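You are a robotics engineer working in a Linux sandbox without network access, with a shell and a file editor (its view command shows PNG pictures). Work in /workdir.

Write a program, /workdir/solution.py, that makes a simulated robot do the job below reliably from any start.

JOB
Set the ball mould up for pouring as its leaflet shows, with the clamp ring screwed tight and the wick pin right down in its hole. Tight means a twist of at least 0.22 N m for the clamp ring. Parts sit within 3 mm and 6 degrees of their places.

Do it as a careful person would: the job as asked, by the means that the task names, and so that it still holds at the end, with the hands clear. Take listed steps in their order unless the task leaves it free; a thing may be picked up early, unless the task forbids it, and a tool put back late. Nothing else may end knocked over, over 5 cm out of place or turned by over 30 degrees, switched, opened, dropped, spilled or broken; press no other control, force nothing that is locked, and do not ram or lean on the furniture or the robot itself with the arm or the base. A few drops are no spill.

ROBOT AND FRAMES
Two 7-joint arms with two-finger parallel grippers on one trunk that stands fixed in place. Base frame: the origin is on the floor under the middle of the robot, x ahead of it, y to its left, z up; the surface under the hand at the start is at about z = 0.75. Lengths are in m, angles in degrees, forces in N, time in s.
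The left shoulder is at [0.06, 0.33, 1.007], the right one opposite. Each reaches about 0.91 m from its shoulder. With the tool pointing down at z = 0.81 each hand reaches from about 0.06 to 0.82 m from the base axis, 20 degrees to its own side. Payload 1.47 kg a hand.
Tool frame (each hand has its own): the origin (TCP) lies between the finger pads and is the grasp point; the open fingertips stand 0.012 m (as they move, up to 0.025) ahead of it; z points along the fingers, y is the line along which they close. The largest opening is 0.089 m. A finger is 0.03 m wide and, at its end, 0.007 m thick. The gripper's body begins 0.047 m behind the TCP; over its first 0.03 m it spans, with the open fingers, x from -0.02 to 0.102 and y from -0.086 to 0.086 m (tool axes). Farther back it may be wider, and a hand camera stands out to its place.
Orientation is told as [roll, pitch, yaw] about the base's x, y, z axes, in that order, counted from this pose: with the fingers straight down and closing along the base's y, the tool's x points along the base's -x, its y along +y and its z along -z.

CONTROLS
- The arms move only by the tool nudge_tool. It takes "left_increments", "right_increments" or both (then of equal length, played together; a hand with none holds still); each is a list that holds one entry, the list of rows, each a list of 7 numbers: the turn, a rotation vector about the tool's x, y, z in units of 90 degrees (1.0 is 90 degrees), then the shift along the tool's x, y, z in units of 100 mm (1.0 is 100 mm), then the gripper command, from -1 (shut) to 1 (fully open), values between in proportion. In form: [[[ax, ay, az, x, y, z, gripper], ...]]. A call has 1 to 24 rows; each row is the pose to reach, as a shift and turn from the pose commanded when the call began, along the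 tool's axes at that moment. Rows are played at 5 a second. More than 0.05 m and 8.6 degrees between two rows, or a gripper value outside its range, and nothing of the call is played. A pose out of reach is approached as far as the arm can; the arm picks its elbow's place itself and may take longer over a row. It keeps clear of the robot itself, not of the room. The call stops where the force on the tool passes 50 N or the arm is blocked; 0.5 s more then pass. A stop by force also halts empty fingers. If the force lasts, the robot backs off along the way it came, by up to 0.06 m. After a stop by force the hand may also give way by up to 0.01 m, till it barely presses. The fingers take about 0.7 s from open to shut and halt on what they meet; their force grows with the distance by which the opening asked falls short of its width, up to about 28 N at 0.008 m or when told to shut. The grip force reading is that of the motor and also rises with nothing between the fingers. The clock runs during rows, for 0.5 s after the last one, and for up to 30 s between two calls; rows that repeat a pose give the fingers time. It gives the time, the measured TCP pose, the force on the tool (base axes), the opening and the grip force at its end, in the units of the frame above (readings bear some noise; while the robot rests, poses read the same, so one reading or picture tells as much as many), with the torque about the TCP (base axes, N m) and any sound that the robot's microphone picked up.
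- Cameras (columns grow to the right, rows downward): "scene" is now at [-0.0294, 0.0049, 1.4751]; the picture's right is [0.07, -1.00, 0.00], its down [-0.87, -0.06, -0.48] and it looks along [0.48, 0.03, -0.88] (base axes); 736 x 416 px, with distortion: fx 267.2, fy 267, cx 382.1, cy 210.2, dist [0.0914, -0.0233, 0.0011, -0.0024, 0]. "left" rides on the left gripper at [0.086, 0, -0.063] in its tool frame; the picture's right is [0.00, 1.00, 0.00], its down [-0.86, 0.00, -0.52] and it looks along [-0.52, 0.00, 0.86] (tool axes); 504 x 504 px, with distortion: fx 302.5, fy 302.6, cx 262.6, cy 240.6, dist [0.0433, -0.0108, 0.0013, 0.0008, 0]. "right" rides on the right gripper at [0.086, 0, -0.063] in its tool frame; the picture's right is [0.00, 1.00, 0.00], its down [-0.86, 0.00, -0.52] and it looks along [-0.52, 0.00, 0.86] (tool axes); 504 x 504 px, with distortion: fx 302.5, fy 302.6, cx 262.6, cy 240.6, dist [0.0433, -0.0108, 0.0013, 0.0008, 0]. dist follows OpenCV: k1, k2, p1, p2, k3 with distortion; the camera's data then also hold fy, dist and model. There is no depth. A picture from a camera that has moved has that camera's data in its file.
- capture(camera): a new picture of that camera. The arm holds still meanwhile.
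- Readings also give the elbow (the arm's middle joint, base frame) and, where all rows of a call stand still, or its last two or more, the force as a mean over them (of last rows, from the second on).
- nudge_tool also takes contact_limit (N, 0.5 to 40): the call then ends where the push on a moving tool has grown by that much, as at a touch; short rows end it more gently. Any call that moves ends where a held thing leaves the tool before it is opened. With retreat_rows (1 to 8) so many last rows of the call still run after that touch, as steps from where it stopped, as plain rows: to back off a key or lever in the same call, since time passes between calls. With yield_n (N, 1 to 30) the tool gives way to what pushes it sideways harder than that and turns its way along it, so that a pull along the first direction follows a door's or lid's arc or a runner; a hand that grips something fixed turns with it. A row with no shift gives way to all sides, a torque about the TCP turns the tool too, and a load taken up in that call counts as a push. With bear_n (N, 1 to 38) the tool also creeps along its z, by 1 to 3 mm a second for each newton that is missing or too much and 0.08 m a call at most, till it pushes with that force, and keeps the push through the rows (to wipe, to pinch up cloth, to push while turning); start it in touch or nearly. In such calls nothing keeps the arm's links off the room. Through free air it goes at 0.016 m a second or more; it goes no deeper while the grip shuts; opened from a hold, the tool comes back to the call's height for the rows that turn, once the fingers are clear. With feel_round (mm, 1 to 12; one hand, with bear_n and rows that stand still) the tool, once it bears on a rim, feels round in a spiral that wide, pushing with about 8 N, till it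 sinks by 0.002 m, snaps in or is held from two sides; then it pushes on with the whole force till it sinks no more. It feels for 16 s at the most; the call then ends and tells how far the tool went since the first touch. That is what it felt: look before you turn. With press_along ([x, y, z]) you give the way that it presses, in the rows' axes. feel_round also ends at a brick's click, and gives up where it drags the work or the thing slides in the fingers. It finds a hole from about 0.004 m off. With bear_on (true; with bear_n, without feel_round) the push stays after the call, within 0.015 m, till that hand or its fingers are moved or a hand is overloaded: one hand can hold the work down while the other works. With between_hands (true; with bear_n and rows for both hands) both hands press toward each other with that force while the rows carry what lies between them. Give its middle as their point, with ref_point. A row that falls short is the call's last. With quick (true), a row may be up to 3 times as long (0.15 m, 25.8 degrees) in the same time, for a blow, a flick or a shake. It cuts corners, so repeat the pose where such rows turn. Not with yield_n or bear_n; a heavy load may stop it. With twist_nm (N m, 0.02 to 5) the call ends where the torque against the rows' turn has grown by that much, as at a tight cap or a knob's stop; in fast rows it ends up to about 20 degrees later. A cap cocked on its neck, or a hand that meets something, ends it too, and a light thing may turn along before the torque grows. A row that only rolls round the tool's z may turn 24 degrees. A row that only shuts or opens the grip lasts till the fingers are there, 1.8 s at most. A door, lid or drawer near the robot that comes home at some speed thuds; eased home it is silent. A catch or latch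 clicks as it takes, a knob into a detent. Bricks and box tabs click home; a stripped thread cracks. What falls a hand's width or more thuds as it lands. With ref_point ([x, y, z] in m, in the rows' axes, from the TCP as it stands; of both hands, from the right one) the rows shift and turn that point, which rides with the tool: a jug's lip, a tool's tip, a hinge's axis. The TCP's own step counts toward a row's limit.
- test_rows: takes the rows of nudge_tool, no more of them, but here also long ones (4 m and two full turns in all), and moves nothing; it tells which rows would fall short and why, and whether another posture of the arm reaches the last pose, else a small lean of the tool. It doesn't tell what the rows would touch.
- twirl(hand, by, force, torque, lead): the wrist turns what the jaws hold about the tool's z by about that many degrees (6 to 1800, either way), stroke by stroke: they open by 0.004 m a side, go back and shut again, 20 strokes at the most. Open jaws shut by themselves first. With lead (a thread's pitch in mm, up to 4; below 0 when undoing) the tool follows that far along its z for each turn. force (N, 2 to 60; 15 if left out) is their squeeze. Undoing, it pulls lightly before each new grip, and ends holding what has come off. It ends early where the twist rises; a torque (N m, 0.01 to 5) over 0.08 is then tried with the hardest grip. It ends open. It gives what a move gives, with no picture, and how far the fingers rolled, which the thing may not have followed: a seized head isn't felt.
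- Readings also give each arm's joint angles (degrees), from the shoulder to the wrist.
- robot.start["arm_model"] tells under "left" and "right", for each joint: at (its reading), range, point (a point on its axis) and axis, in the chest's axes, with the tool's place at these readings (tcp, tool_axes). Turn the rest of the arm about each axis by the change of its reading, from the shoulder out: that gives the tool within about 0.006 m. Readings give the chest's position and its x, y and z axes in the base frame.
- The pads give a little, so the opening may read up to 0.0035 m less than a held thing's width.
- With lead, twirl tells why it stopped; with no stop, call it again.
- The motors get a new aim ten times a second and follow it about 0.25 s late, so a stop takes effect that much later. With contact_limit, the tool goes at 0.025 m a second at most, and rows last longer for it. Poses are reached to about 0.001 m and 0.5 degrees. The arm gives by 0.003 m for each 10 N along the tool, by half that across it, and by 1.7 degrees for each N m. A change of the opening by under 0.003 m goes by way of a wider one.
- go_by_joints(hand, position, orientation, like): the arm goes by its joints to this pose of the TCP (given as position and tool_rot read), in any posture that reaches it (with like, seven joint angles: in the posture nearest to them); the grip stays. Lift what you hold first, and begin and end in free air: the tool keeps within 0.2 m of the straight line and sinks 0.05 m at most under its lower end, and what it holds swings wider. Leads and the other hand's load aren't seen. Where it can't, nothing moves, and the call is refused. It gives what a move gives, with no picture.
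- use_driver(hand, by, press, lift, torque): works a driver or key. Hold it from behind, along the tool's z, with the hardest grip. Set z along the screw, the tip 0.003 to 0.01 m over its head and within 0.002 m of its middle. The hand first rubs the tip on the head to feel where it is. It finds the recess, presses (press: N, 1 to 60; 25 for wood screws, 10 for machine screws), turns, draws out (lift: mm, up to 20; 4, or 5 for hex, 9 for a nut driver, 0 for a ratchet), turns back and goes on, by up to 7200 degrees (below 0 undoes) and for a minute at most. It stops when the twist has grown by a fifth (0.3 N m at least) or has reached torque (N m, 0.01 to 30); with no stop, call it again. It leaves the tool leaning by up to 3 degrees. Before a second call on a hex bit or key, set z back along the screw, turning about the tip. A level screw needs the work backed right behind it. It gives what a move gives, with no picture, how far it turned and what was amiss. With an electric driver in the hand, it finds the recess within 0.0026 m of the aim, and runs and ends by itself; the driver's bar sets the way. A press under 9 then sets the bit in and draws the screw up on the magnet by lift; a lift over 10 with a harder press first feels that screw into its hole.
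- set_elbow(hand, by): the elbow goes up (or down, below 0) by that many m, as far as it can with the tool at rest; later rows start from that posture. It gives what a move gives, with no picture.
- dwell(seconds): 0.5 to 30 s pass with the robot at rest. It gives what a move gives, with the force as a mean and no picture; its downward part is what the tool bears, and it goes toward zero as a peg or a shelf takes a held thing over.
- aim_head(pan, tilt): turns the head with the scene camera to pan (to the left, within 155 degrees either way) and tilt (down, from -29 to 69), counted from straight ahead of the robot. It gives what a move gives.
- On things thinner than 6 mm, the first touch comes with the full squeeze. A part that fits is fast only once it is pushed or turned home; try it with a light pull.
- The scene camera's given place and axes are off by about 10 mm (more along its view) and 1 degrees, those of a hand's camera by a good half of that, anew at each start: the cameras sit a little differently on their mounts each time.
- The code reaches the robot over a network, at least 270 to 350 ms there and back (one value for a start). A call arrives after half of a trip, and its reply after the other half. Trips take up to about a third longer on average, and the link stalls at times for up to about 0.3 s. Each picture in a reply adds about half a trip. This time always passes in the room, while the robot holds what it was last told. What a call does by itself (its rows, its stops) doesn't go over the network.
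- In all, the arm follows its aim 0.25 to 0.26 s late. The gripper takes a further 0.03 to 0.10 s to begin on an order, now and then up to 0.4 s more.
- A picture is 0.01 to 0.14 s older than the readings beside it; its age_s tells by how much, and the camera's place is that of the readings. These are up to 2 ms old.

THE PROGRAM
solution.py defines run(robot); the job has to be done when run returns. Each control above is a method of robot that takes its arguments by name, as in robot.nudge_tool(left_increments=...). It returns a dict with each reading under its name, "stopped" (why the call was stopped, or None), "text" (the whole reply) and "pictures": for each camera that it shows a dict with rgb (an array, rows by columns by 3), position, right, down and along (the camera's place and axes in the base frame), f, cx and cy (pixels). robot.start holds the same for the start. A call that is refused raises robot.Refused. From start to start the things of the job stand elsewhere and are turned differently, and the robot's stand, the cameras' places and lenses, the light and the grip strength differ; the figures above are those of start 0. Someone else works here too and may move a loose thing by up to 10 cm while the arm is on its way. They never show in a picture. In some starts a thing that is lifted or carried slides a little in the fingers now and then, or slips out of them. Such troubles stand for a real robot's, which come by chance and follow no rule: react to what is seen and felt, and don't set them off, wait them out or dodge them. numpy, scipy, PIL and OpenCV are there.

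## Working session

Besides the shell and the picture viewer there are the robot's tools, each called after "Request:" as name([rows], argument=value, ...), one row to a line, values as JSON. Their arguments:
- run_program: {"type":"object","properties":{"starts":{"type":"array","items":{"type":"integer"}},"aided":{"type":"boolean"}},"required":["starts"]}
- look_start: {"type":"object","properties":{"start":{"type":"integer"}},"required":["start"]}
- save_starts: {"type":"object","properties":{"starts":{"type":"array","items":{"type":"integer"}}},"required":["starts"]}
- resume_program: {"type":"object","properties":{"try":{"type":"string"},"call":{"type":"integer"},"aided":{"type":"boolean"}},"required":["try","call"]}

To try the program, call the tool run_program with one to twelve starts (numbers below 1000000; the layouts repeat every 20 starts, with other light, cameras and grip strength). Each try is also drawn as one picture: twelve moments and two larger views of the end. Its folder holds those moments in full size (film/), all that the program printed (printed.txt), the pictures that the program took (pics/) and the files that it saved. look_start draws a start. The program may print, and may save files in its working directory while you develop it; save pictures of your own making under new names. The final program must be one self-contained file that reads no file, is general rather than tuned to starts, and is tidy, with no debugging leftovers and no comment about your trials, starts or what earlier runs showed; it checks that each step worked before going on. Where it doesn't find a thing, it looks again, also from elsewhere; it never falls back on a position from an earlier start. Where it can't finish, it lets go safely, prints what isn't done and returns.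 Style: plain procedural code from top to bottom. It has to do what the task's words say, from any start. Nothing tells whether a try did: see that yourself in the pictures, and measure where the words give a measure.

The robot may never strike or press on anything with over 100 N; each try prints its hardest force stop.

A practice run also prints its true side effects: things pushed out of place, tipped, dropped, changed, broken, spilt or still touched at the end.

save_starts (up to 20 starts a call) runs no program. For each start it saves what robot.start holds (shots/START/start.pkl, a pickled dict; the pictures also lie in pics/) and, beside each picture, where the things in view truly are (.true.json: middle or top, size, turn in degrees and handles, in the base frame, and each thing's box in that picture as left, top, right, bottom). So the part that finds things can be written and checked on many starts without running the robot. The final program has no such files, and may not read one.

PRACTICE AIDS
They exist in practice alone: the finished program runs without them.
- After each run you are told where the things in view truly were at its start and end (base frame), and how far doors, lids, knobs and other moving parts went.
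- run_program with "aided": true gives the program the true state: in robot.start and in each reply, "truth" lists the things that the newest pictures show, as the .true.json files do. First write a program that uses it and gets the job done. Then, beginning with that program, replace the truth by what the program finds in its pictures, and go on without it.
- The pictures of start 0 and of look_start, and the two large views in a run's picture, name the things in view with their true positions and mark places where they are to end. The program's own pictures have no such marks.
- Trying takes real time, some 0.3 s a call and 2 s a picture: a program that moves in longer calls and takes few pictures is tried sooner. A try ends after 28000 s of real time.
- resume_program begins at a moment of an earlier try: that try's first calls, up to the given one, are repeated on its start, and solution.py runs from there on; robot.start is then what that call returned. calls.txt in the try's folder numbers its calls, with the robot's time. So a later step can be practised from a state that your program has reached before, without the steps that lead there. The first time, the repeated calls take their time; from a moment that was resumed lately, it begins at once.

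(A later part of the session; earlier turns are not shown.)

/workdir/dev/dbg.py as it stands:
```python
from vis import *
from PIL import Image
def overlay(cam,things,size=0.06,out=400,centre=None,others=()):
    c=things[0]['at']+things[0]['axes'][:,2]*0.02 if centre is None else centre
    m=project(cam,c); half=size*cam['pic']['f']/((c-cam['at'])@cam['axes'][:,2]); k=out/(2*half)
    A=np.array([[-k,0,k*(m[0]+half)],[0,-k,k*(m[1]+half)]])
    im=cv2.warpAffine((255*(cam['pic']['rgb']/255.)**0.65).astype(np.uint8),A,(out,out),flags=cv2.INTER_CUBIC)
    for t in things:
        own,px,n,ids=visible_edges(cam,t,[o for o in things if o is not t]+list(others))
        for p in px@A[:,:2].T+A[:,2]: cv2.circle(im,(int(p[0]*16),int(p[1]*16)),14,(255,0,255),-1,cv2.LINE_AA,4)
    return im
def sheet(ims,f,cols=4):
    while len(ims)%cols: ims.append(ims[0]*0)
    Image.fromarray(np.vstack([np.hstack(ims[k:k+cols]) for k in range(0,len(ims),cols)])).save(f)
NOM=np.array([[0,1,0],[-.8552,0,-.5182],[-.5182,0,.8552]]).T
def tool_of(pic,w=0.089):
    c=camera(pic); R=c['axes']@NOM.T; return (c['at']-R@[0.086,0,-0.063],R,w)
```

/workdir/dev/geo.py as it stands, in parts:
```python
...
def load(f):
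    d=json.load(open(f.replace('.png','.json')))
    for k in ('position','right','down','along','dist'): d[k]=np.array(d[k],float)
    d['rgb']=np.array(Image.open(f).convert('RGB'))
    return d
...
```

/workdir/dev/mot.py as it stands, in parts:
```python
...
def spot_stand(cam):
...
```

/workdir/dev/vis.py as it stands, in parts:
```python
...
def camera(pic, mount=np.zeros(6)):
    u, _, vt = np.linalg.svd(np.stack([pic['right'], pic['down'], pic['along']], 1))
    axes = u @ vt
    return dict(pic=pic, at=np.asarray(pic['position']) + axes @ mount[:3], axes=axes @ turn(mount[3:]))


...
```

```bash
cd /workdir/dev; cat find.py; cat e4.py; cat t6.py
```

```text
MAP_CELL, MAP_SIZE = 0.004, 240
LEAFLET_WIDTH, LEAFLET_HEIGHT, LEAFLET_LEAN = 0.42, 0.265, math.radians(20)
LOOKS = {
    'lower': dict(colour='metal', spots=[(0, 0, 24), (10, 0, 40)], size=0.02),
    'upper': dict(colour='metal', spots=[], size=0.02),
}


def map_points(middle, z):
    t = (np.arange(MAP_SIZE) - MAP_SIZE / 2) * MAP_CELL
    x, y = np.meshgrid(middle[0] + t, middle[1] + t, indexing='ij')
    return np.stack([x, y, z + 0 * x], -1)


def share(cams, kind, points):
    """For each point: the views that see this colour there, and the views that see it at all."""
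    hits, views = np.zeros(points.shape[:-1], np.float32), np.zeros(points.shape[:-1], np.float32)
    for cam in cams:
        seen = in_view(cam, points)
        hits += seen * sample(colour(cam['pic'], kind), project(cam, points))
        views += seen
    return hits, views


def fraction(cams, kind, points):
    hits, views = share(cams, kind, points)
    return hits / np.maximum(views, 1)


def disc(outer, inner=-1.0):
    t = np.arange(-math.ceil(outer / MAP_CELL), math.ceil(outer / MAP_CELL) + 1) * MAP_CELL
    r = np.hypot(t[:, None], t)
    kernel = ((r <= outer) & (r > inner)).astype(np.float32)
    return kernel / kernel.sum()


def find_leaflet(cams, middle):
    points = map_points(middle, TABLE + 0.002)
    table, paper = fraction(cams, 'table', points), fraction(cams, 'paper', points)
    t = np.arange(MAP_SIZE) - MAP_SIZE / 2
    best, found = 0.25, None
    for yaw in np.radians(np.arange(-90, 90, 1.5)):
        axes = turn(UP * yaw)
        cells = (t[:, None, None] * axes[:2, 0] + t[:, None] * axes[:2, 1] + MAP_SIZE / 2)[..., ::-1]
        near, far = sample(table, cells), sample(paper, cells)
        edge = np.roll(near, 2, 0) * (far + np.roll(far, -1, 0)) / 2 - 0.3 * np.roll(far, 1, 0)
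        merit = cv2.blur(edge, (round(LEAFLET_WIDTH / MAP_CELL), 1), borderType=cv2.BORDER_CONSTANT)
        merit *= (t[:, None] > 0) & (np.hypot(t[:, None], t) * MAP_CELL < 0.35)
        if merit.max() > best:
            i, j = np.unravel_index(merit.argmax(), merit.shape)
            best, found = merit.max(), thing_at('leaflet', middle + axes @ [t[i] - 1, t[j], 0] * MAP_CELL, axes)
    return found


def resting(name, lying=False):
    """The ways a part can rest: (height of its foot's middle above the table, axes)."""
    if not lying:
        return [(z, np.eye(3)) for z in PARTS[name]['rests']]
    return [(z, turn(UP * yaw) @ turn(np.array([0, math.radians(tilt), 0])))
            for z, tilt in PARTS[name]['lies'] for yaw in np.radians(np.arange(0, 360, 15) if tilt < 170 else [0])]


def holder(thing):
    name = PARTS[thing['name']].get('holder')
    on_it = name and abs(thing['at'][2] - TABLE - PARTS[thing['name']]['rests'][0]) < 0.004 and thing['axes'][2, 2] > 0.95
    return [thing_at(name, [*thing['at'][:2], TABLE])] if on_it else []


def coloured(thing, cams):
    part = PARTS[thing['name']]
    points = np.concatenate([circle(r, z, 16)[0] for r, z in part['patches']]) / 1000
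    hits, views = share(cams, part['colour'], thing['at'] + points @ thing['axes'].T)
    return hits.sum() / max(views.sum(), 8)


def middle_of(thing):
    return thing['at'] + thing['axes'][:, 2] * PARTS[thing['name']]['middle']


def best_views(cams, point, count):
    around = point + circle(0.03, 0, 8)[0]
    merit = [in_view(cam, around).mean() * unit(cam['at'] - point)[2] ** 2 / np.linalg.norm(cam['at'] - point) ** 0.5
             * (in_view(cam, around).mean() > 0.6) for cam in cams]
    return [cams[k] for k in np.argsort(merit)[::-1][:count] if merit[k] > 0]


def find_part(name, cams, middle, taken=(), lying=False):
    part, poses = PARTS[name], resting(name, lying)
    heights = sorted({round(z + axes[2, 2] * part['middle'], 3) for z, axes in poses})
    beside = cv2.filter2D(fraction(cams, 'table', map_points(middle, TABLE)), -1, disc(0.075, 0.05))
    tried = []
    for height in heights:
        points = map_points(middle, TABLE + height)
        blob = cv2.filter2D(fraction(cams, part['colour'], points), -1, disc(*part['blob'])) * np.clip(beside / 0.45, 0, 1) ** 2
        for spot in taken:
            blob[np.linalg.norm(points[..., :2] - spot[:2], axis=-1) < 0.04] = 0
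        for _ in range(5):
            spot = points[np.unravel_index(blob.argmax(), blob.shape)]
            if blob.max() < 0.15:
                break
            blob[np.linalg.norm(points - spot, axis=-1) < 0.035] = 0
            views = best_views(cams, spot, 3)
            for z, axes in poses:
                if views and round(z + axes[2, 2] * part['middle'], 3) == height:
                    thing = thing_at(name, spot - axes[:, 2] * part['middle'], axes)
                    shifts = lattice(0.016, 0.002)
                    scores = edge_scores(thing, views, shifts, holder(thing))
                    thing['at'] += shifts[scores.argmax()]
                    tried.append((scores.max() * min(coloured(thing, views) / 0.5, 1), thing, views))
    best, found = 0.0, None
    for _, thing, views in sorted(tried, key=lambda entry: -entry[0])[:3]:
        thing, support = settle(thing, views, 0.002)
        merit = support * min(coloured(thing, views) / 0.5, 1)
        if merit > best:
            best, found = merit, thing
    return found, best


def settle(thing, cams, reach):
    lying = abs(thing['axes'][2, 2]) < 0.9
    sigma = (0.003, 0.003, 0, 0, 0, 0.2 * lying)
    if thing['name'] == 'pin' and not lying:
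        sigma = (0.003, 0.003, 0, 0.01, 0.01, 0)
    return locate(thing, cams, reach, holder(thing), sigma)


PARTS = {
    'lower': dict(title='lower mould half', colour='metal', patches=[(8, 30), (15, 38), (21, 40)], middle=0.03, blob=(0.022,),
                  rests=[0.0], lies=[(0.0215, 79), (0.041, 180)]),
    'seal': dict(title='seal', colour='red', patches=[(24.3, 4)], middle=0.004, blob=(0.028, 0.02), holder='rest',
                 rests=[0.018, 0.0], lies=[]),
    'upper': dict(title='upper mould half', colour='metal', patches=[(24, 8), (13, 47), (9, 40)], middle=0.022, blob=(0.022,),
                  rests=[0.0], lies=[(0.025, 105.5), (0.048, 180)]),
    'ring': dict(title='clamp ring', colour='black', patches=[(26, 33), (28, 25)], middle=0.025, blob=(0.031, 0.018),
                 rests=[0.0], lies=[(0.03, 90), (0.035, 180)]),
    'pin': dict(title='wick pin', colour='yellow', patches=[(3, 87), (3, 94)], middle=0.09, blob=(0.005,), holder='block',
                rests=[0.008], lies=[(0.0015, 86.9)]),
}
NM={'lower':'lower mould half','upper':'upper mould half','seal':'mould seal','ring':'clamp ring','pin':'wick pin'}
REST={'lower':0.75,'upper':0.75,'seal':0.768,'ring':0.75,'pin':0.758}
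HOLD={'lower':(0.052,0.0225),'seal':(0.052,-0.001),'upper':(0.052,0.0015),'ring':(0.060,0.015),'pin':(0.012,0.083)}
SEAT={'lower':0.023,'seal':0.053,'upper':0.058,'ring':0.040,'pin':0.030}
CLEAR={'lower':0.055,'seal':0.074,'upper':0.074,'ring':0.114,'pin':0.114}
def run(robot):
    begin(robot)
    T={t['name']:np.array(t['centre']) for t in robot.start['truth']}
    try:
        g=spot_stand(camera(robot.start['pictures']['scene']))
        park('right')
        for h in SIDE:
            pics,sup=calibrate_hand(h,g); print(h,state['mount'][h]*1e3,state['stand'][h]['at']*1e3,sup,state['offset'][h]*1e3)
            if h=='left':
                move(h,[g[0]-0.14,g[1]+0.22,0.9],facing(0))
                for w in (0.089,0.06,0.052,0.03,0.012):
                    grip(h,w); move(h,[g[0]-0.14,g[1]+0.22,0.785]); move(h,[g[0]-0.14,g[1]+0.22,0.755],step=0.002,contact_limit=2); rd(h,'touch %.3f'%w)
                    move(h,[g[0]-0.14,g[1]+0.22,0.785])
                grip(h,OPEN)
            park(h)
        placed=[]; last=None
        for n in ('lower','seal','upper','ring','pin'):
            p=T[NM[n]]; h='left' if p[1]>0 else 'right'; A=facing(0)
            if last and last!=h: park(last)
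            last=h
            w,hz=HOLD[n]
            move(h,[p[0],p[1],0.93],A); move(h,[p[0],p[1],0.89],A)
            cam=look(h); t,sup=locate(thing_at(n,[p[0],p[1],REST[n]]),[cam],0.006,[thing_at('block',[p[0],p[1],0.75])] if n=='pin' else [thing_at('rest',[p[0],p[1],0.75])] if n=='seal' else []); keep(n+' above',h,cam,[t]); print(n,t['at']*1e3,sup)
            grip(h,w+0.022)
            G=t['at']+UP*(hz+tip_ahead(w))
            move(h,G+UP*0.03,A,within=0.001); move(h,G,A,within=0.0004,contact_limit=5); rd(h,'at grasp')
            cam=look(h); keep(n+' open',h,cam,[t])
            grip(h,w-0.008); rd(h,'closed')
            cam=look(h); t,sup=locate(t,[cam],0.003); keep(n+' closed',h,cam,[t])
            at,ax=tool(h); rel=ax.T@(t['at']-at); rax=ax.T; print('  rel',rel*1e3,sup)
            held=lambda: thing_at(n,tool(h)[0]+tool(h)[1]@rel,tool(h)[1]@rax)
            S=state['stand'][h]['at']; up=S[2]+CLEAR[n]-t['at'][2]
            move(h,at+UP*max(up,0.03),A,step=0.02); rd(h,'lifted')
            goal=S+UP*CLEAR[n]-A@rel
            move(h,goal,A,step=0.02,within=0.0004); rd(h,'hover')
            cam=look(h); keep(n+' hover',h,cam,[held(),state['stand'][h]]+placed)
            move(h,goal+UP*(SEAT[n]-CLEAR[n]-0.008),A,step=0.004,contact_limit=5); rd(h,'down'); print('  bottom',(held()['at']-S)*1e3)
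            call('dwell',seconds=0.5); rd(h,'dwell')
            cam=look(h); keep(n+' down',h,cam,[held(),state['stand'][h]]+placed)
            if n=='ring':
                r=call('twirl',hand=h,by=1080,force=20,torque=0.3,lead=2); print(r['text'][:200].split('time_s')[0], r['text'].split('head pan')[-1]); rd(h,'twirl')
                state['grip'][h]=opening(h)
            grip(h,w+0.015); move(h,tool(h)[0]*[1,1,0]+UP*0.92); grip(h,OPEN)
            placed.append(thing_at(n,S+UP*SEAT[n]))
            move(h,S+[-0.04,0,0.17],A); cam=look(h); keep(n+' done',h,cam,placed[::-1]+[state['stand'][h]])
            print([ (t['name'],t['centre'],t['foot_top_z'],t['tilt']) for t in call('dwell',seconds=0.5)['truth'] if t['name']==NM[n]])
        park(last)
    finally:
        dump()
import pickle,time
from dbg import *
exec(open('find.py').read())
np.set_printoptions(suppress=True,linewidth=170,precision=2)
M=pickle.load(open('mounts.pkl','rb'))
ims=[]
NM={'lower':'lower mould half','upper':'upper mould half','seal':'mould seal','ring':'clamp ring','pin':'wick pin'}
for s in (0,1,6,9):
    d=pickle.load(open(f'../runs/005_start{s}/log.pkl','rb')); T={t['name']:t for t in d['truth']}
    for L in d['log'][1:]: L['pic']['tool']=tool_of(L['pic'])
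    cams=[camera(L['pic'],M[s,L['hand']]) for L in d['log'] if L['tag']=='survey']
    allc=[camera(L['pic'],M[s,L['hand']]) for L in d['log'] if L['tag'] in('survey','cal')]
    mid=d['stand']*[1,1,0]+[0,0,0.75]
    t0=time.time(); lf=find_leaflet(allc,mid); print(s,'leaflet',lf['at']*1e3,np.degrees(np.arctan2(lf['axes'][1,0],lf['axes'][0,0])),T.get('ball mould leaflet'),time.time()-t0)
    for n in PARTS:
        t0=time.time(); t,m=find_part(n,cams,mid,[mid]); t1=time.time()-t0
        t2,m2=find_part(n,cams,mid,[mid,t['at']])
        print('   ',n,(t['at']-T[NM[n]]['centre'])[:2]*1e3,t['at'][2],'%.2f %.1fs'%(m,t1),'second',t2 and t2['at'],'%.2f'%m2)
    hits,views=share(allc,'table',map_points(mid,TABLE))
    ims.append(cv2.resize(np.dstack([(hits>0.6)*255,(views>0)*128,fraction(allc,'paper',map_points(mid,TABLE))*255]).astype(np.uint8)[::-1,::-1],(420,420),interpolation=0))
sheet(ims,'../v/a.png')
```

View /workdir/runs/006_start1/film.png

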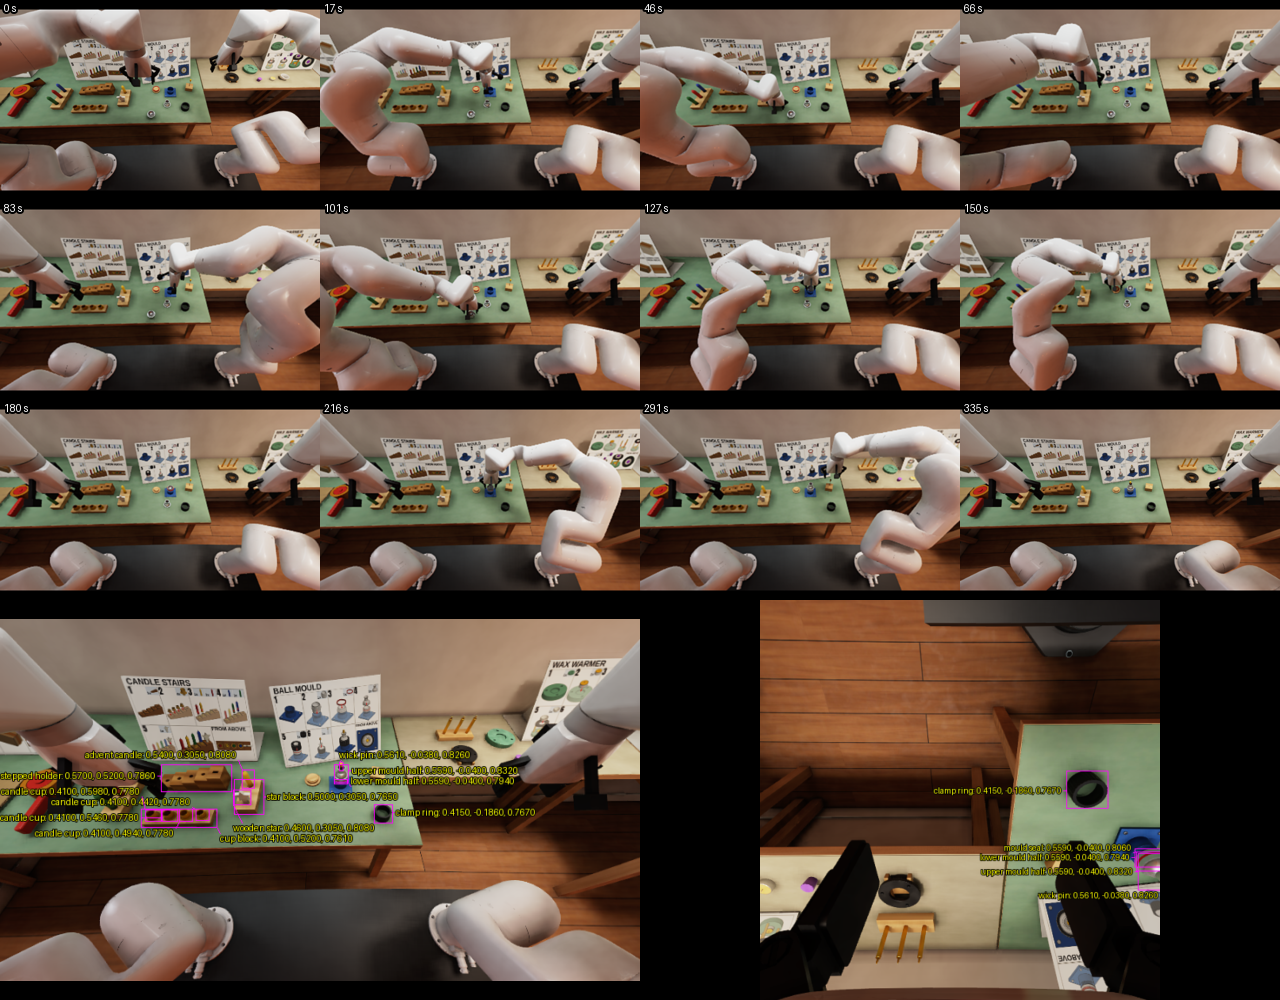

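```bash
cd /workdir/dev; cat dbg.py show.py; ls ../runs; cat ../runs/006_start1/printed.txt | cut -c1-260 | tail -50; python3 -c "
import json;d=json.load(open('../shots/0/pics/000_scene.true.json'));print(json.dumps(d)[:2500])"
```

```text
from vis import *
from PIL import Image
def overlay(cam,things,size=0.06,out=400,centre=None,others=()):
    c=things[0]['at']+things[0]['axes'][:,2]*0.02 if centre is None else centre
    m=project(cam,c); half=size*cam['pic']['f']/((c-cam['at'])@cam['axes'][:,2]); k=out/(2*half)
    A=np.array([[-k,0,k*(m[0]+half)],[0,-k,k*(m[1]+half)]])
    im=cv2.warpAffine((255*(cam['pic']['rgb']/255.)**0.65).astype(np.uint8),A,(out,out),flags=cv2.INTER_CUBIC)
    for t in things:
        own,px,n,ids=visible_edges(cam,t,[o for o in things if o is not t]+list(others))
        for p in px@A[:,:2].T+A[:,2]: cv2.circle(im,(int(p[0]*16),int(p[1]*16)),14,(255,0,255),-1,cv2.LINE_AA,4)
    return im
def sheet(ims,f,cols=4):
    while len(ims)%cols: ims.append(ims[0]*0)
    Image.fromarray(np.vstack([np.hstack(ims[k:k+cols]) for k in range(0,len(ims),cols)])).save(f)
NOM=np.array([[0,1,0],[-.8552,0,-.5182],[-.5182,0,.8552]]).T
def tool_of(pic,w=0.089):
    c=camera(pic); R=c['axes']@NOM.T; return (c['at']-R@[0.086,0,-0.063],R,w)
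import sys,pickle
from dbg import *
d=pickle.load(open(f'../runs/{sys.argv[1]}/log.pkl','rb'))
pat=sys.argv[2].split(',') if len(sys.argv)>2 else ['']
size=int(sys.argv[3]) if len(sys.argv)>3 else 320
ims=[]
for L in d['log']:
    if L['things'] and any(p in L['tag'] for p in pat):
        t=L['things'][0]
        im=overlay(camera(L['pic'],L['mount']),L['things'],0.065,size,centre=t['at']+t['axes'][:,2]*(0.05 if t['name']=='pin' else 0.01)); cv2.putText(im,L['tag'],(2,12),0,0.45,(255,255,0)); ims.append(im)
sheet(ims,'../v/a.png',min(len(ims),1680//size))
002_start0
003_start0
005_start0
005_start1
005_start6
005_start9
006_start1
hover t 122.2 p [560.82 -39.31 848.23] [0.0, -0.2, 0.0] F [1.8, 0.1, -1.7] T [0.02, 0.01, 0.0] w 0.0501 13.8 None []
down t 125.5 p [560.72 -39.28 816.66] [0.0, -0.3, 0.0] F [0.2, 0.0, 0.2] T [-0.02, -0.03, -0.04] w 0.0501 13.4 stopped in row 10 (left hand): the force on the tool changed by as much as was asked; the commanded pose now lies on the row's line, as far along as 
  bottom [ 0.28  0.17 22.9 ]
dwell t 126.8 p [560.72 -39.28 816.66] [0.0, -0.3, 0.0] F [0.4, 0.1, -0.2] T [-0.01, -0.01, 0.01] w 0.0501 14.7 None []
[('lower mould half', [0.559, -0.039, 0.794], [0.773, 0.814], 0)]
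seal [587.74  73.8  768.  ] 0.7729468599033816
at grasp t 150.9 p [587.82  73.42 788.79] [0.0, 0.0, 0.0] F [-0.9, -0.1, 0.2] T [0.01, 0.0, -0.01] w 0.0739 0.2 None []
closed t 153.5 p [587.82  73.42 788.79] [0.0, 0.0, 0.0] F [0.4, 0.2, 0.6] T [-0.03, -0.03, -0.01] w 0.0519 15.0 None []
  rel [-0.58 -0.81 20.77] 0.4119151772434395
lifted t 155.6 p [589.55  73.53 845.67] [0.0, 0.0, 0.0] F [-0.1, -0.3, 0.0] T [-0.01, -0.04, 0.0] w 0.0519 15.0 None []
hover t 161.5 p [560.85 -39.37 843.67] [0.1, 0.1, 0.0] F [0.0, 0.0, -0.2] T [0.0, 0.02, -0.03] w 0.0519 14.8 None []
down t 164.3 p [561.22 -39.58 823.09] [-0.4, -0.4, 0.0] F [0.1, -0.3, 0.9] T [0.04, -0.03, -0.01] w 0.0519 14.6 stopped in row 7 (left hand): the force on the tool changed by as much as was asked; the commanded pose now lies on the row's line, as far along as 
  bottom [ 0.77 -0.65 52.09]
dwell t 165.6 p [561.32 -38.68 822.99] [-0.4, -0.4, 0.0] F [0.1, 0.6, 0.2] T [-0.01, -0.01, 0.02] w 0.0519 15.1 None []
[('mould seal', [0.561, -0.039, 0.806], [0.803, 0.808], 0)]
upper [442.6  -12.84 750.  ] 0.8930103855570051
at grasp t 198.0 p [443.06 -13.42 773.8 ] [0.2, 0.0, 0.1] F [-0.7, -0.2, -0.9] T [-0.02, 0.01, 0.01] w 0.0742 0.1 None []
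closed t 200.5 p [443.   -13.43 773.72] [0.2, 0.0, -0.4] F [-0.2, -0.3, -0.3] T [0.0, -0.01, 0.05] w 0.0519 15.2 None []
  rel [-0.13 -0.03 23.76] 0.5180420655041715
lifted t 202.9 p [442.71 -13.32 848.76] [-0.3, 0.0, 0.0] F [0.5, -0.5, -0.1] T [0.01, 0.01, 0.04] w 0.0519 15.0 None []
hover t 209.0 p [559.11 -40.22 848.66] [0.1, -0.2, 0.1] F [0.1, 0.0, -0.9] T [0.0, -0.03, -0.01] w 0.0519 15.2 None []
down t 211.8 p [559.9  -38.53 831.02] [-0.2, 0.2, 0.0] F [0.4, 0.4, -0.1] T [-0.01, -0.01, 0.01] w 0.0519 15.3 stopped in row 7 (right hand): the force on the tool changed by as much as was asked; the commanded pose now lies on the row's line, as far along as 
  bottom [ 0.43  1.36 56.86]
dwell t 213.2 p [560.   -38.43 831.32] [-0.2, 0.1, 0.0] F [0.6, -0.8, -1.1] T [0.02, -0.01, -0.01] w 0.0519 15.3 None []
[('upper mould half', [0.559, -0.039, 0.832], [0.808, 0.856], 0)]
ring [ 414.66 -142.82  750.  ] 0.9141760010933465
at grasp t 233.2 p [ 414.51 -142.51  799.63] [0.2, -0.2, -0.1] F [-0.4, 0.3, 0.0] T [-0.01, 0.0, 0.0] w 0.0822 0.2 stopped in row 1 (right hand): the force on the tool changed by as much as was asked; the commanded pose now lies on the row's line, as far along
closed t 235.6 p [ 414.5  -142.65  798.32] [0.2, -0.2, -0.1] F [0.3, -0.1, -0.6] T [0.0, 0.04, 0.02] w 0.052 0.0 None []
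  rel [ 3.4   0.96 48.32] 0.07769990730238997
lifted t 238.4 p [ 414.99 -142.57  912.83] [-0.1, 0.0, 0.0] F [-0.7, 0.3, 0.1] T [0.01, 0.02, 0.04] w 0.052 0.1 None []
hover t 245.0 p [563.49 -40.87 912.83] [-0.2, 0.0, 0.0] F [-0.6, 0.5, 0.0] T [-0.02, -0.01, -0.01] w 0.052 0.1 None []
down t 250.5 p [562.99 -39.65 838.33] [0.3, 0.1, -0.1] F [0.0, -0.5, -0.4] T [0.01, -0.01, 0.02] w 0.052 0.0 stopped in row 21 (right hand): the force on the tool changed by as much as was asked; the commanded pose now lies on the row's line, as far along as t
  bottom [-0.01  1.57 39.63]
dwell t 251.8 p [562.99 -39.65 838.63] [0.3, 0.1, -0.1] F [-0.1, 0.3, -0.1] T [-0.01, 0.01, -0.03] w 0.052 0.2 None []
 , tilt: [0.2, 55.3]
fingers rolled: 310.0
strokes: 2
stopped: the grip shut on nothing
twirl t 275.4 p [559.58 -38.11 854.63] [-0.3, 0.2, -130.1] F [0.7, -0.9, 0.4] T [0.0, -0.02, -0.01] w 0.0286 21.7 the grip shut on nothing [('fingers rolled', 310.0), ('strokes', 2)]
[('clamp ring', [0.415, -0.186, 0.767], [0.75, 0.785], 0)]
pin [ 599.34 -191.4   758.  ] 0.4907752243985667
at grasp t 302.1 p [ 598.58 -191.41  866.03] [0.0, 0.2, 0.2] F [-0.3, 0.2, 0.8] T [0.03, 0.01, 0.01] w 0.0337 0.1 None []
closed t 304.6 p [ 599.38 -191.45  864.72] [0.0, 0.1, 0.2] F [-0.4, -0.8, 0.1] T [-0.06, -0.03, -0.02] w 0.0118 15.4 None []
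  rel [ -0.14  -0.62 106.73] 0.6211086128818364
lifted t 307.3 p [ 600.65 -191.07  972.63] [0.0, 0.0, -0.1] F [-0.1, 0.4, 0.3] T [0.01, 0.02, 0.0] w 0.0118 15.8 None []
hover t 313.8 p [559.15 -39.07 971.33] [0.0, 0.0, -0.1] F [-0.2, 0.6, 0.9] T [0.0, -0.02, 0.03] w 0.0118 15.0 None []
down t 320.2 p [558.92 -39.69 883.63] [0.1, -0.1, 0.3] F [0.0, 1.1, 0.1] T [0.01, -0.07, -0.01] w 0.0118 14.9 stopped in row 24 (right hand): the force on the tool changed by as much as was asked; the commanded pose now lies on the row's line, as far along as 
  bottom [-0.27 -0.13 26.51]
dwell t 321.5 p [558.82 -39.59 883.63] [0.0, -0.1, 0.3] F [-0.2, -0.1, 0.0] T [0.04, -0.06, 0.02] w 0.0118 15.5 None []
[('wick pin', [0.561, -0.038, 0.826], [0.777, 0.875], 3)]
{"time_s": 0.0, "things": [{"name": "lower mould half", "centre": [0.351, 0.107, 0.77], "size": [0.052, 0.052, 0.041], "yaw": 159.0, "tilt": 0, "foot_top_z": [0.75, 0.791], "box": [345, 198, 363, 216]}, {"name": "upper mould half", "centre": [0.269, -0.016, 0.774], "size": [0.052, 0.052, 0.048], "yaw": -138.0, "tilt": 0, "foot_top_z": [0.75, 0.798], "box": [384, 226, 402, 246]}, {"name": "mould seal", "centre": [0.456, 0.119, 0.77], "size": [0.052, 0.052, 0.005], "yaw": 80.0, "tilt": 0, "foot_top_z": [0.768, 0.773], "box": [346, 172, 363, 186]}, {"name": "wick pin", "centre": [0.377, -0.073, 0.807], "size": [0.012, 0.012, 0.098], "yaw": 112.0, "tilt": 1, "foot_top_z": [0.758, 0.856], "box": [414, 187, 419, 202]}, {"name": "clamp ring", "centre": [0.359, -0.183, 0.767], "size": [0.06, 0.06, 0.035], "yaw": -33.0, "tilt": 0, "foot_top_z": [0.75, 0.785], "box": [440, 200, 462, 223]}, {"name": "seal rest", "centre": [0.456, 0.119, 0.761], "size": [0.064, 0.064, 0.022], "yaw": 80.0, "tilt": 0, "foot_top_z": [0.75, 0.771], "box": [345, 174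, 365, 191]}, {"name": "ball mould leaflet", "centre": [0.655, 0.098, 0.883], "size": [0.42, 0.193, 0.265], "yaw": -84.0, "tilt": 0, "foot_top_z": [0.75, 1.015], "box": [286, 50, 436, 159]}, {"name": "advent candle", "centre": [0.44, 0.355, 0.808], "size": [0.02, 0.02, 0.1], "yaw": 90.0, "tilt": 0, "foot_top_z": [0.758, 0.858], "box": [267, 160, 282, 179]}, {"name": "wooden star", "centre": [0.36, 0.355, 0.808], "size": [0.057, 0.012, 0.088], "yaw": -90.0, "tilt": 0, "foot_top_z": [0.764, 0.852], "box": [254, 183, 276, 201]}, {"name": "star block", "centre": [0.4, 0.355, 0.765], "size": [0.072, 0.14, 0.03], "yaw": -90.0, "tilt": 0, "foot_top_z": [0.75, 0.78], "box": [256, 169, 295, 213]}, {"name": "pin block", "centre": [0.378, -0.074, 0.767], "size": [0.056, 0.056, 0.034], "yaw": -68.0, "tilt": 0, "foot_top_z": [0.75, 0.784], "box": [402, 192, 427, 216]}, {"name": "candle cup", "centre": [0.31, 0.492, 0.778], "size": [0.038, 0.038, 0.036], "yaw": 90.0, "tilt": 0, "foot_top_z": [0.76, 0.796], "box": [210, 204, 227, 218]}]}
```

```bash
cd /workdir/dev; cat > r1.py <<'E'
import json,pickle,glob
exec(open('vis.py').read()); exec(open('mot.py').read())
NM={'lower':'lower mould half','seal':'mould seal','upper':'upper mould half','ring':'clamp ring','pin':'wick pin'}
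for s in range(20):
    st=pickle.load(open(f'../shots/{s}/start.pkl','rb'))
    T={}
    for f in glob.glob(f'../shots/{s}/pics/*.true.json'):
        for t in json.load(open(f))['things']: T[t['name']]=t
    g=spot_stand(camera(st['pictures']['scene']))
    d=lambda p:[np.hypot(p[0]-0.06,p[1]-0.33*k) for k in (1,-1)]
    print(s,'S(%.2f %.2f) %.2f/%.2f'%(g[0],g[1],*d(g)),'|',' '.join('%s %.2f/%.2f'%(n[:2],*d(T[NM[n]]['centre'])) if NM[n] in T else n+' ?' for n in NM), st['chest position'])
E
python3 r1.py
```

```text
0 S(0.46 0.02) 0.51/0.53 | lo 0.37/0.53 se 0.45/0.60 up 0.40/0.38 ri 0.59/0.33 pi 0.51/0.41 [0.0001, -0.0001, 1.0071]
1 S(0.56 -0.03) 0.61/0.58 | lo 0.37/0.52 se 0.59/0.66 up 0.51/0.50 ri 0.59/0.40 pi 0.75/0.56 [0.0, 0.0, 1.0068]
2 S(0.48 0.00) 0.53/0.53 | lo 0.49/0.69 se 0.40/0.60 up 0.40/0.49 ri 0.52/0.27 pi 0.55/0.39 [-0.0001, 0.0002, 1.007]
3 S(0.47 0.12) 0.46/0.60 | lo 0.49/0.34 se 0.33/0.70 up 0.29/0.52 ri 0.38/0.53 pi 0.56/0.52 [0.0002, -0.0001, 1.0071]
4 S(0.46 0.11) 0.46/0.60 | lo 0.27/0.67 se 0.31/0.58 up 0.48/0.76 ri 0.49/0.46 pi 0.56/0.57 [-0.0001, -0.0001, 1.007]
5 S(0.52 -0.04) 0.59/0.54 | lo 0.41/0.61 se 0.54/0.67 up 0.71/0.37 ri 0.46/0.43 pi 0.68/0.52 [0.0001, 0.0, 1.007]
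6 S(0.66 -0.01) 0.69/0.68 | lo 0.58/0.54 se 0.61/0.73 up 0.52/0.59 ri 0.62/0.44 pi 0.68/0.57 [-0.0, -0.0, 1.0069]
7 S(0.49 -0.03) 0.56/0.52 | lo 0.46/0.43 se 0.51/0.60 up 0.41/0.57 ri 0.60/0.30 pi 0.68/0.46 [0.0001, -0.0001, 1.0072]
8 S(0.53 0.12) 0.51/0.64 | lo 0.58/0.82 se 0.40/0.57 up 0.56/0.50 ri 0.42/0.47 pi 0.64/0.66 [0.0, 0.0, 1.0068]
9 S(0.46 0.02) 0.50/0.53 | lo 0.46/0.42 se 0.37/0.51 up 0.72/0.54 ri 0.56/0.29 pi 0.61/0.47 [-0.0001, -0.0001, 1.007]
10 S(0.57 -0.07) 0.65/0.57 | lo 0.48/0.54 se 0.71/0.76 up 0.58/0.51 ri 0.47/0.37 pi 0.59/0.40 [-0.0001, 0.0002, 1.0072]
11 S(0.44 0.01) 0.50/0.51 | lo 0.55/0.60 se 0.49/0.64 up 0.36/0.54 ri 0.42/0.40 pi 0.58/0.42 [0.0001, -0.0002, 1.007]
12 S(0.55 0.05) 0.56/0.62 | lo 0.41/0.66 se 0.51/0.73 up 0.42/0.54 ri 0.49/0.42 pi 0.57/0.49 [0.0, -0.0003, 1.0069]
13 S(0.55 0.01) 0.58/0.60 | lo 0.45/0.72 se 0.49/0.66 up 0.50/0.52 ri 0.55/0.41 pi 0.69/0.51 [0.0001, 0.0002, 1.007]
14 S(0.50 -0.04) 0.57/0.52 | lo 0.57/0.70 se 0.45/0.57 up 0.61/0.41 ri 0.70/0.40 pi 0.67/0.50 [0.0001, -0.0001, 1.0069]
15 S(0.44 0.05) 0.47/0.54 | lo 0.30/0.58 se 0.40/0.71 up 0.42/0.45 ri 0.48/0.36 pi 0.53/0.46 [-0.0001, 0.0, 1.0069]
16 S(0.56 0.13) 0.54/0.68 | lo 0.38/0.57 se 0.48/0.77 up 0.59/0.87 ri 0.57/0.52 pi 0.64/0.63 [0.0001, 0.0001, 1.007]
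17 S(0.56 -0.01) 0.61/0.60 | lo 0.47/0.57 se 0.56/0.66 up 0.52/0.41 ri 0.61/0.35 pi 0.68/0.51 [-0.0001, -0.0001, 1.007]
18 S(0.49 -0.05) 0.58/0.52 | lo 0.37/0.51 se 0.47/0.47 up 0.35/0.62 ri 0.67/0.36 pi 0.56/0.43 [0.0002, -0.0, 1.0068]
19 S(0.61 0.10) 0.60/0.70 | lo 0.67/0.83 se 0.54/0.80 up 0.45/0.55 ri 0.55/0.43 pi 0.63/0.63 [0.0001, 0.0001, 1.0068]
```

```bash
cd /workdir/dev; python3 - <<'E'
import pickle,numpy as np
st=pickle.load(open('../shots/0/start.pkl','rb'))
print([k for k in st])
for h in ('left','right'):
    m=st['arm_model'][h]
    print(h, m if not isinstance(m,dict) else {k:v for k,v in m.items()})
for s in range(20):
    st=pickle.load(open(f'../shots/{s}/start.pkl','rb'))
    print(s,st['left_position'],st['right_position'],st['left_tool_rot'],st['head pan, tilt'],[st[k] for k in st if 'allow' in k], st['left_joint angles'][6], st['right_joint angles'][6])
E
```

```text
['stopped', 'text', 'time_s', 'left_position', 'left_tool_rot', 'left_contact_force', 'left_wrist_torque', 'left_gripper_width', 'left_grasp_force', 'left_joint angles', 'left_elbow', 'right_position', 'right_tool_rot', 'right_contact_force', 'right_wrist_torque', 'right_gripper_width', 'right_grasp_force', 'right_joint angles', 'right_elbow', 'chest position', 'chest axes', 'head pan, tilt', 'pictures', 'arm_model']
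left {'at': [39.88, -11.97, -13.29, 120.5, -2.88, 71.18, -152.17], 'range': [[-175.0, 175.0], [-116.0, 118.0], [-175.0, 175.0], [-3.0, 181.0], [-175.0, 175.0], [-95.0, 178.0], [-175.0, 175.0]], 'point': [[0.06, 0.33, 0.0], [0.06, 0.33, 0.0], [0.0134, 0.369, 0.2866], [0.0595, 0.3462, 0.2972], [0.3701, 0.1868, 0.26], [0.3701, 0.1868, 0.26], [0.4374, 0.1513, 0.163]], 'axis': [[0.0, 0.0, -1.0], [0.6412, 0.7674, 0.0], [0.1591, -0.133, -0.9783], [0.4515, 0.891, -0.0477], [-0.8373, 0.4415, 0.3226], [0.4664, 0.8846, 0.0], [0.0001, 0.0, 1.0]], 'slides': [False, False, False, False, False, False, False], 'tcp': [0.4374, 0.1513, 0.0132], 'tool_axes': [[-1.0, -0.0005, 0.0001], [-0.0005, 1.0, 0.0], [-0.0001, 0.0, -1.0]]}
right {'at': [58.51, -21.67, -19.86, 113.95, -7.22, 86.57, -139.63], 'range': [[-175.0, 175.0], [-116.0, 118.0], [-175.0, 175.0], [-3.0, 181.0], [-175.0, 175.0], [-95.0, 178.0], [-175.0, 175.0]], 'point': [[0.06, -0.33, 0.0], [0.06, -0.33, 0.0], [0.0035, -0.4223, 0.2723], [0.0427, -0.3925, 0.2905], [0.3129, -0.1753, 0.3468], [0.3129, -0.1753, 0.3468], [0.3708, -0.1261, 0.2498]], 'axis': [[0.0, 0.0, 1.0], [-0.8528, 0.5223, 0.0], [-0.1929, -0.3149, 0.9293], [-0.6372, 0.7605, 0.1254], [0.7602, 0.6469, -0.0599], [-0.648, 0.7616, -0.0001], [0.0001, -0.0001, -1.0]], 'slides': [False, False, False, False, False, False, False], 'tcp': [0.3708, -0.1261, 0.1], 'tool_axes': [[-1.0, -0.0004, -0.0001], [-0.0004, 1.0, -0.0001], [0.0001, -0.0001, -1.0]]}
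0 [0.4375, 0.1516, 1.0202] [0.3707, -0.1258, 1.107] [0.0, 0.0, 0.0] [3.8, 61.1] [] -152.2 -139.6
1 [0.3758, 0.1101, 1.0716] [0.5174, -0.3245, 1.0186] [0.0, 0.0, 0.0] [0.2, 55.3] [] -140.8 -149.4
2 [0.4265, 0.1786, 1.0496] [0.4478, -0.1164, 1.0097] [0.0, -0.1, 0.0] [-10.2, 59.8] [] -147.9 -150.5
3 [0.3748, 0.2715, 1.0775] [0.3877, -0.0554, 1.091] [0.0, 0.0, 0.1] [15.8, 61.3] [] -137.9 -140.6
4 [0.4484, 0.4578, 1.0184] [0.4629, -0.0007, 1.0869] [0.0, 0.0, 0.0] [22.1, 56.8] [] 149.5 -139.5
5 [0.3579, 0.1588, 1.1058] [0.4053, -0.2229, 1.0392] [0.0, 0.0, 0.0] [-12.1, 56.2] [] -138.9 -138.2
6 [0.4227, 0.1886, 1.0861] [0.4271, -0.1786, 1.0501] [0.0, 0.0, 0.0] [-3.2, 51.2] [] -144.0 -146.3
7 [0.3776, 0.1041, 1.0875] [0.4659, -0.3145, 1.0235] [0.0, 0.0, 0.0] [-2.2, 57.3] [] -140.8 -157.8
8 [0.3471, 0.1811, 1.1059] [0.4906, -0.1128, 1.0034] [0.0, 0.0, 0.0] [12.4, 54.7] [] -139.0 -153.1
9 [0.37, 0.1287, 1.1055] [0.3844, -0.2577, 1.0571] [0.0, 0.0, 0.0] [3.4, 60.3] [] -141.1 -139.0
10 [0.4496, 0.1105, 1.0446] [0.4064, -0.2216, 1.0392] [0.0, 0.0, 0.0] [-6.6, 56.0] [] -150.0 -145.4
11 [0.4208, 0.1926, 1.0372] [0.3698, -0.1291, 1.0806] [0.0, 0.0, 0.0] [-5.8, 60.2] [] -154.5 -138.7
12 [0.4661, 0.2682, 1.0262] [0.3826, -0.0843, 1.0926] [0.0, 0.0, 0.0] [9.9, 56.2] [] -166.3 -140.9
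13 [0.4004, 0.2323, 1.0644] [0.4464, -0.1227, 1.0124] [0.0, -0.1, 0.1] [12.0, 57.7] [] -135.0 -150.4
14 [0.3782, 0.1012, 1.105] [0.4064, -0.2216, 1.0317] [0.0, 0.0, 0.0] [-14.3, 57.0] [] -140.9 -137.9
15 [0.56, 0.3527, 1.0264] [0.3872, -0.0594, 1.1119] [0.0, -0.1, 0.1] [17.9, 61.8] [] -158.1 -140.8
16 [0.5643, 0.3542, 1.0407] [0.3816, -0.0886, 1.0865] [0.0, -0.1, 0.1] [3.0, 55.1] [] -158.0 -141.2
17 [0.4379, 0.1501, 1.0048] [0.3868, -0.254, 1.0694] [0.0, 0.0, 0.0] [-29.5, 54.5] [] -152.2 -139.4
18 [0.4308, 0.169, 1.0043] [0.5704, -0.3343, 1.0118] [0.0, 0.0, 0.0] [-1.7, 57.4] [] -153.3 -152.0
19 [0.4049, 0.2243, 1.0352] [0.4542, -0.0899, 1.0276] [0.0, -0.1, 0.1] [7.6, 52.0] [] -135.3 -148.9
```

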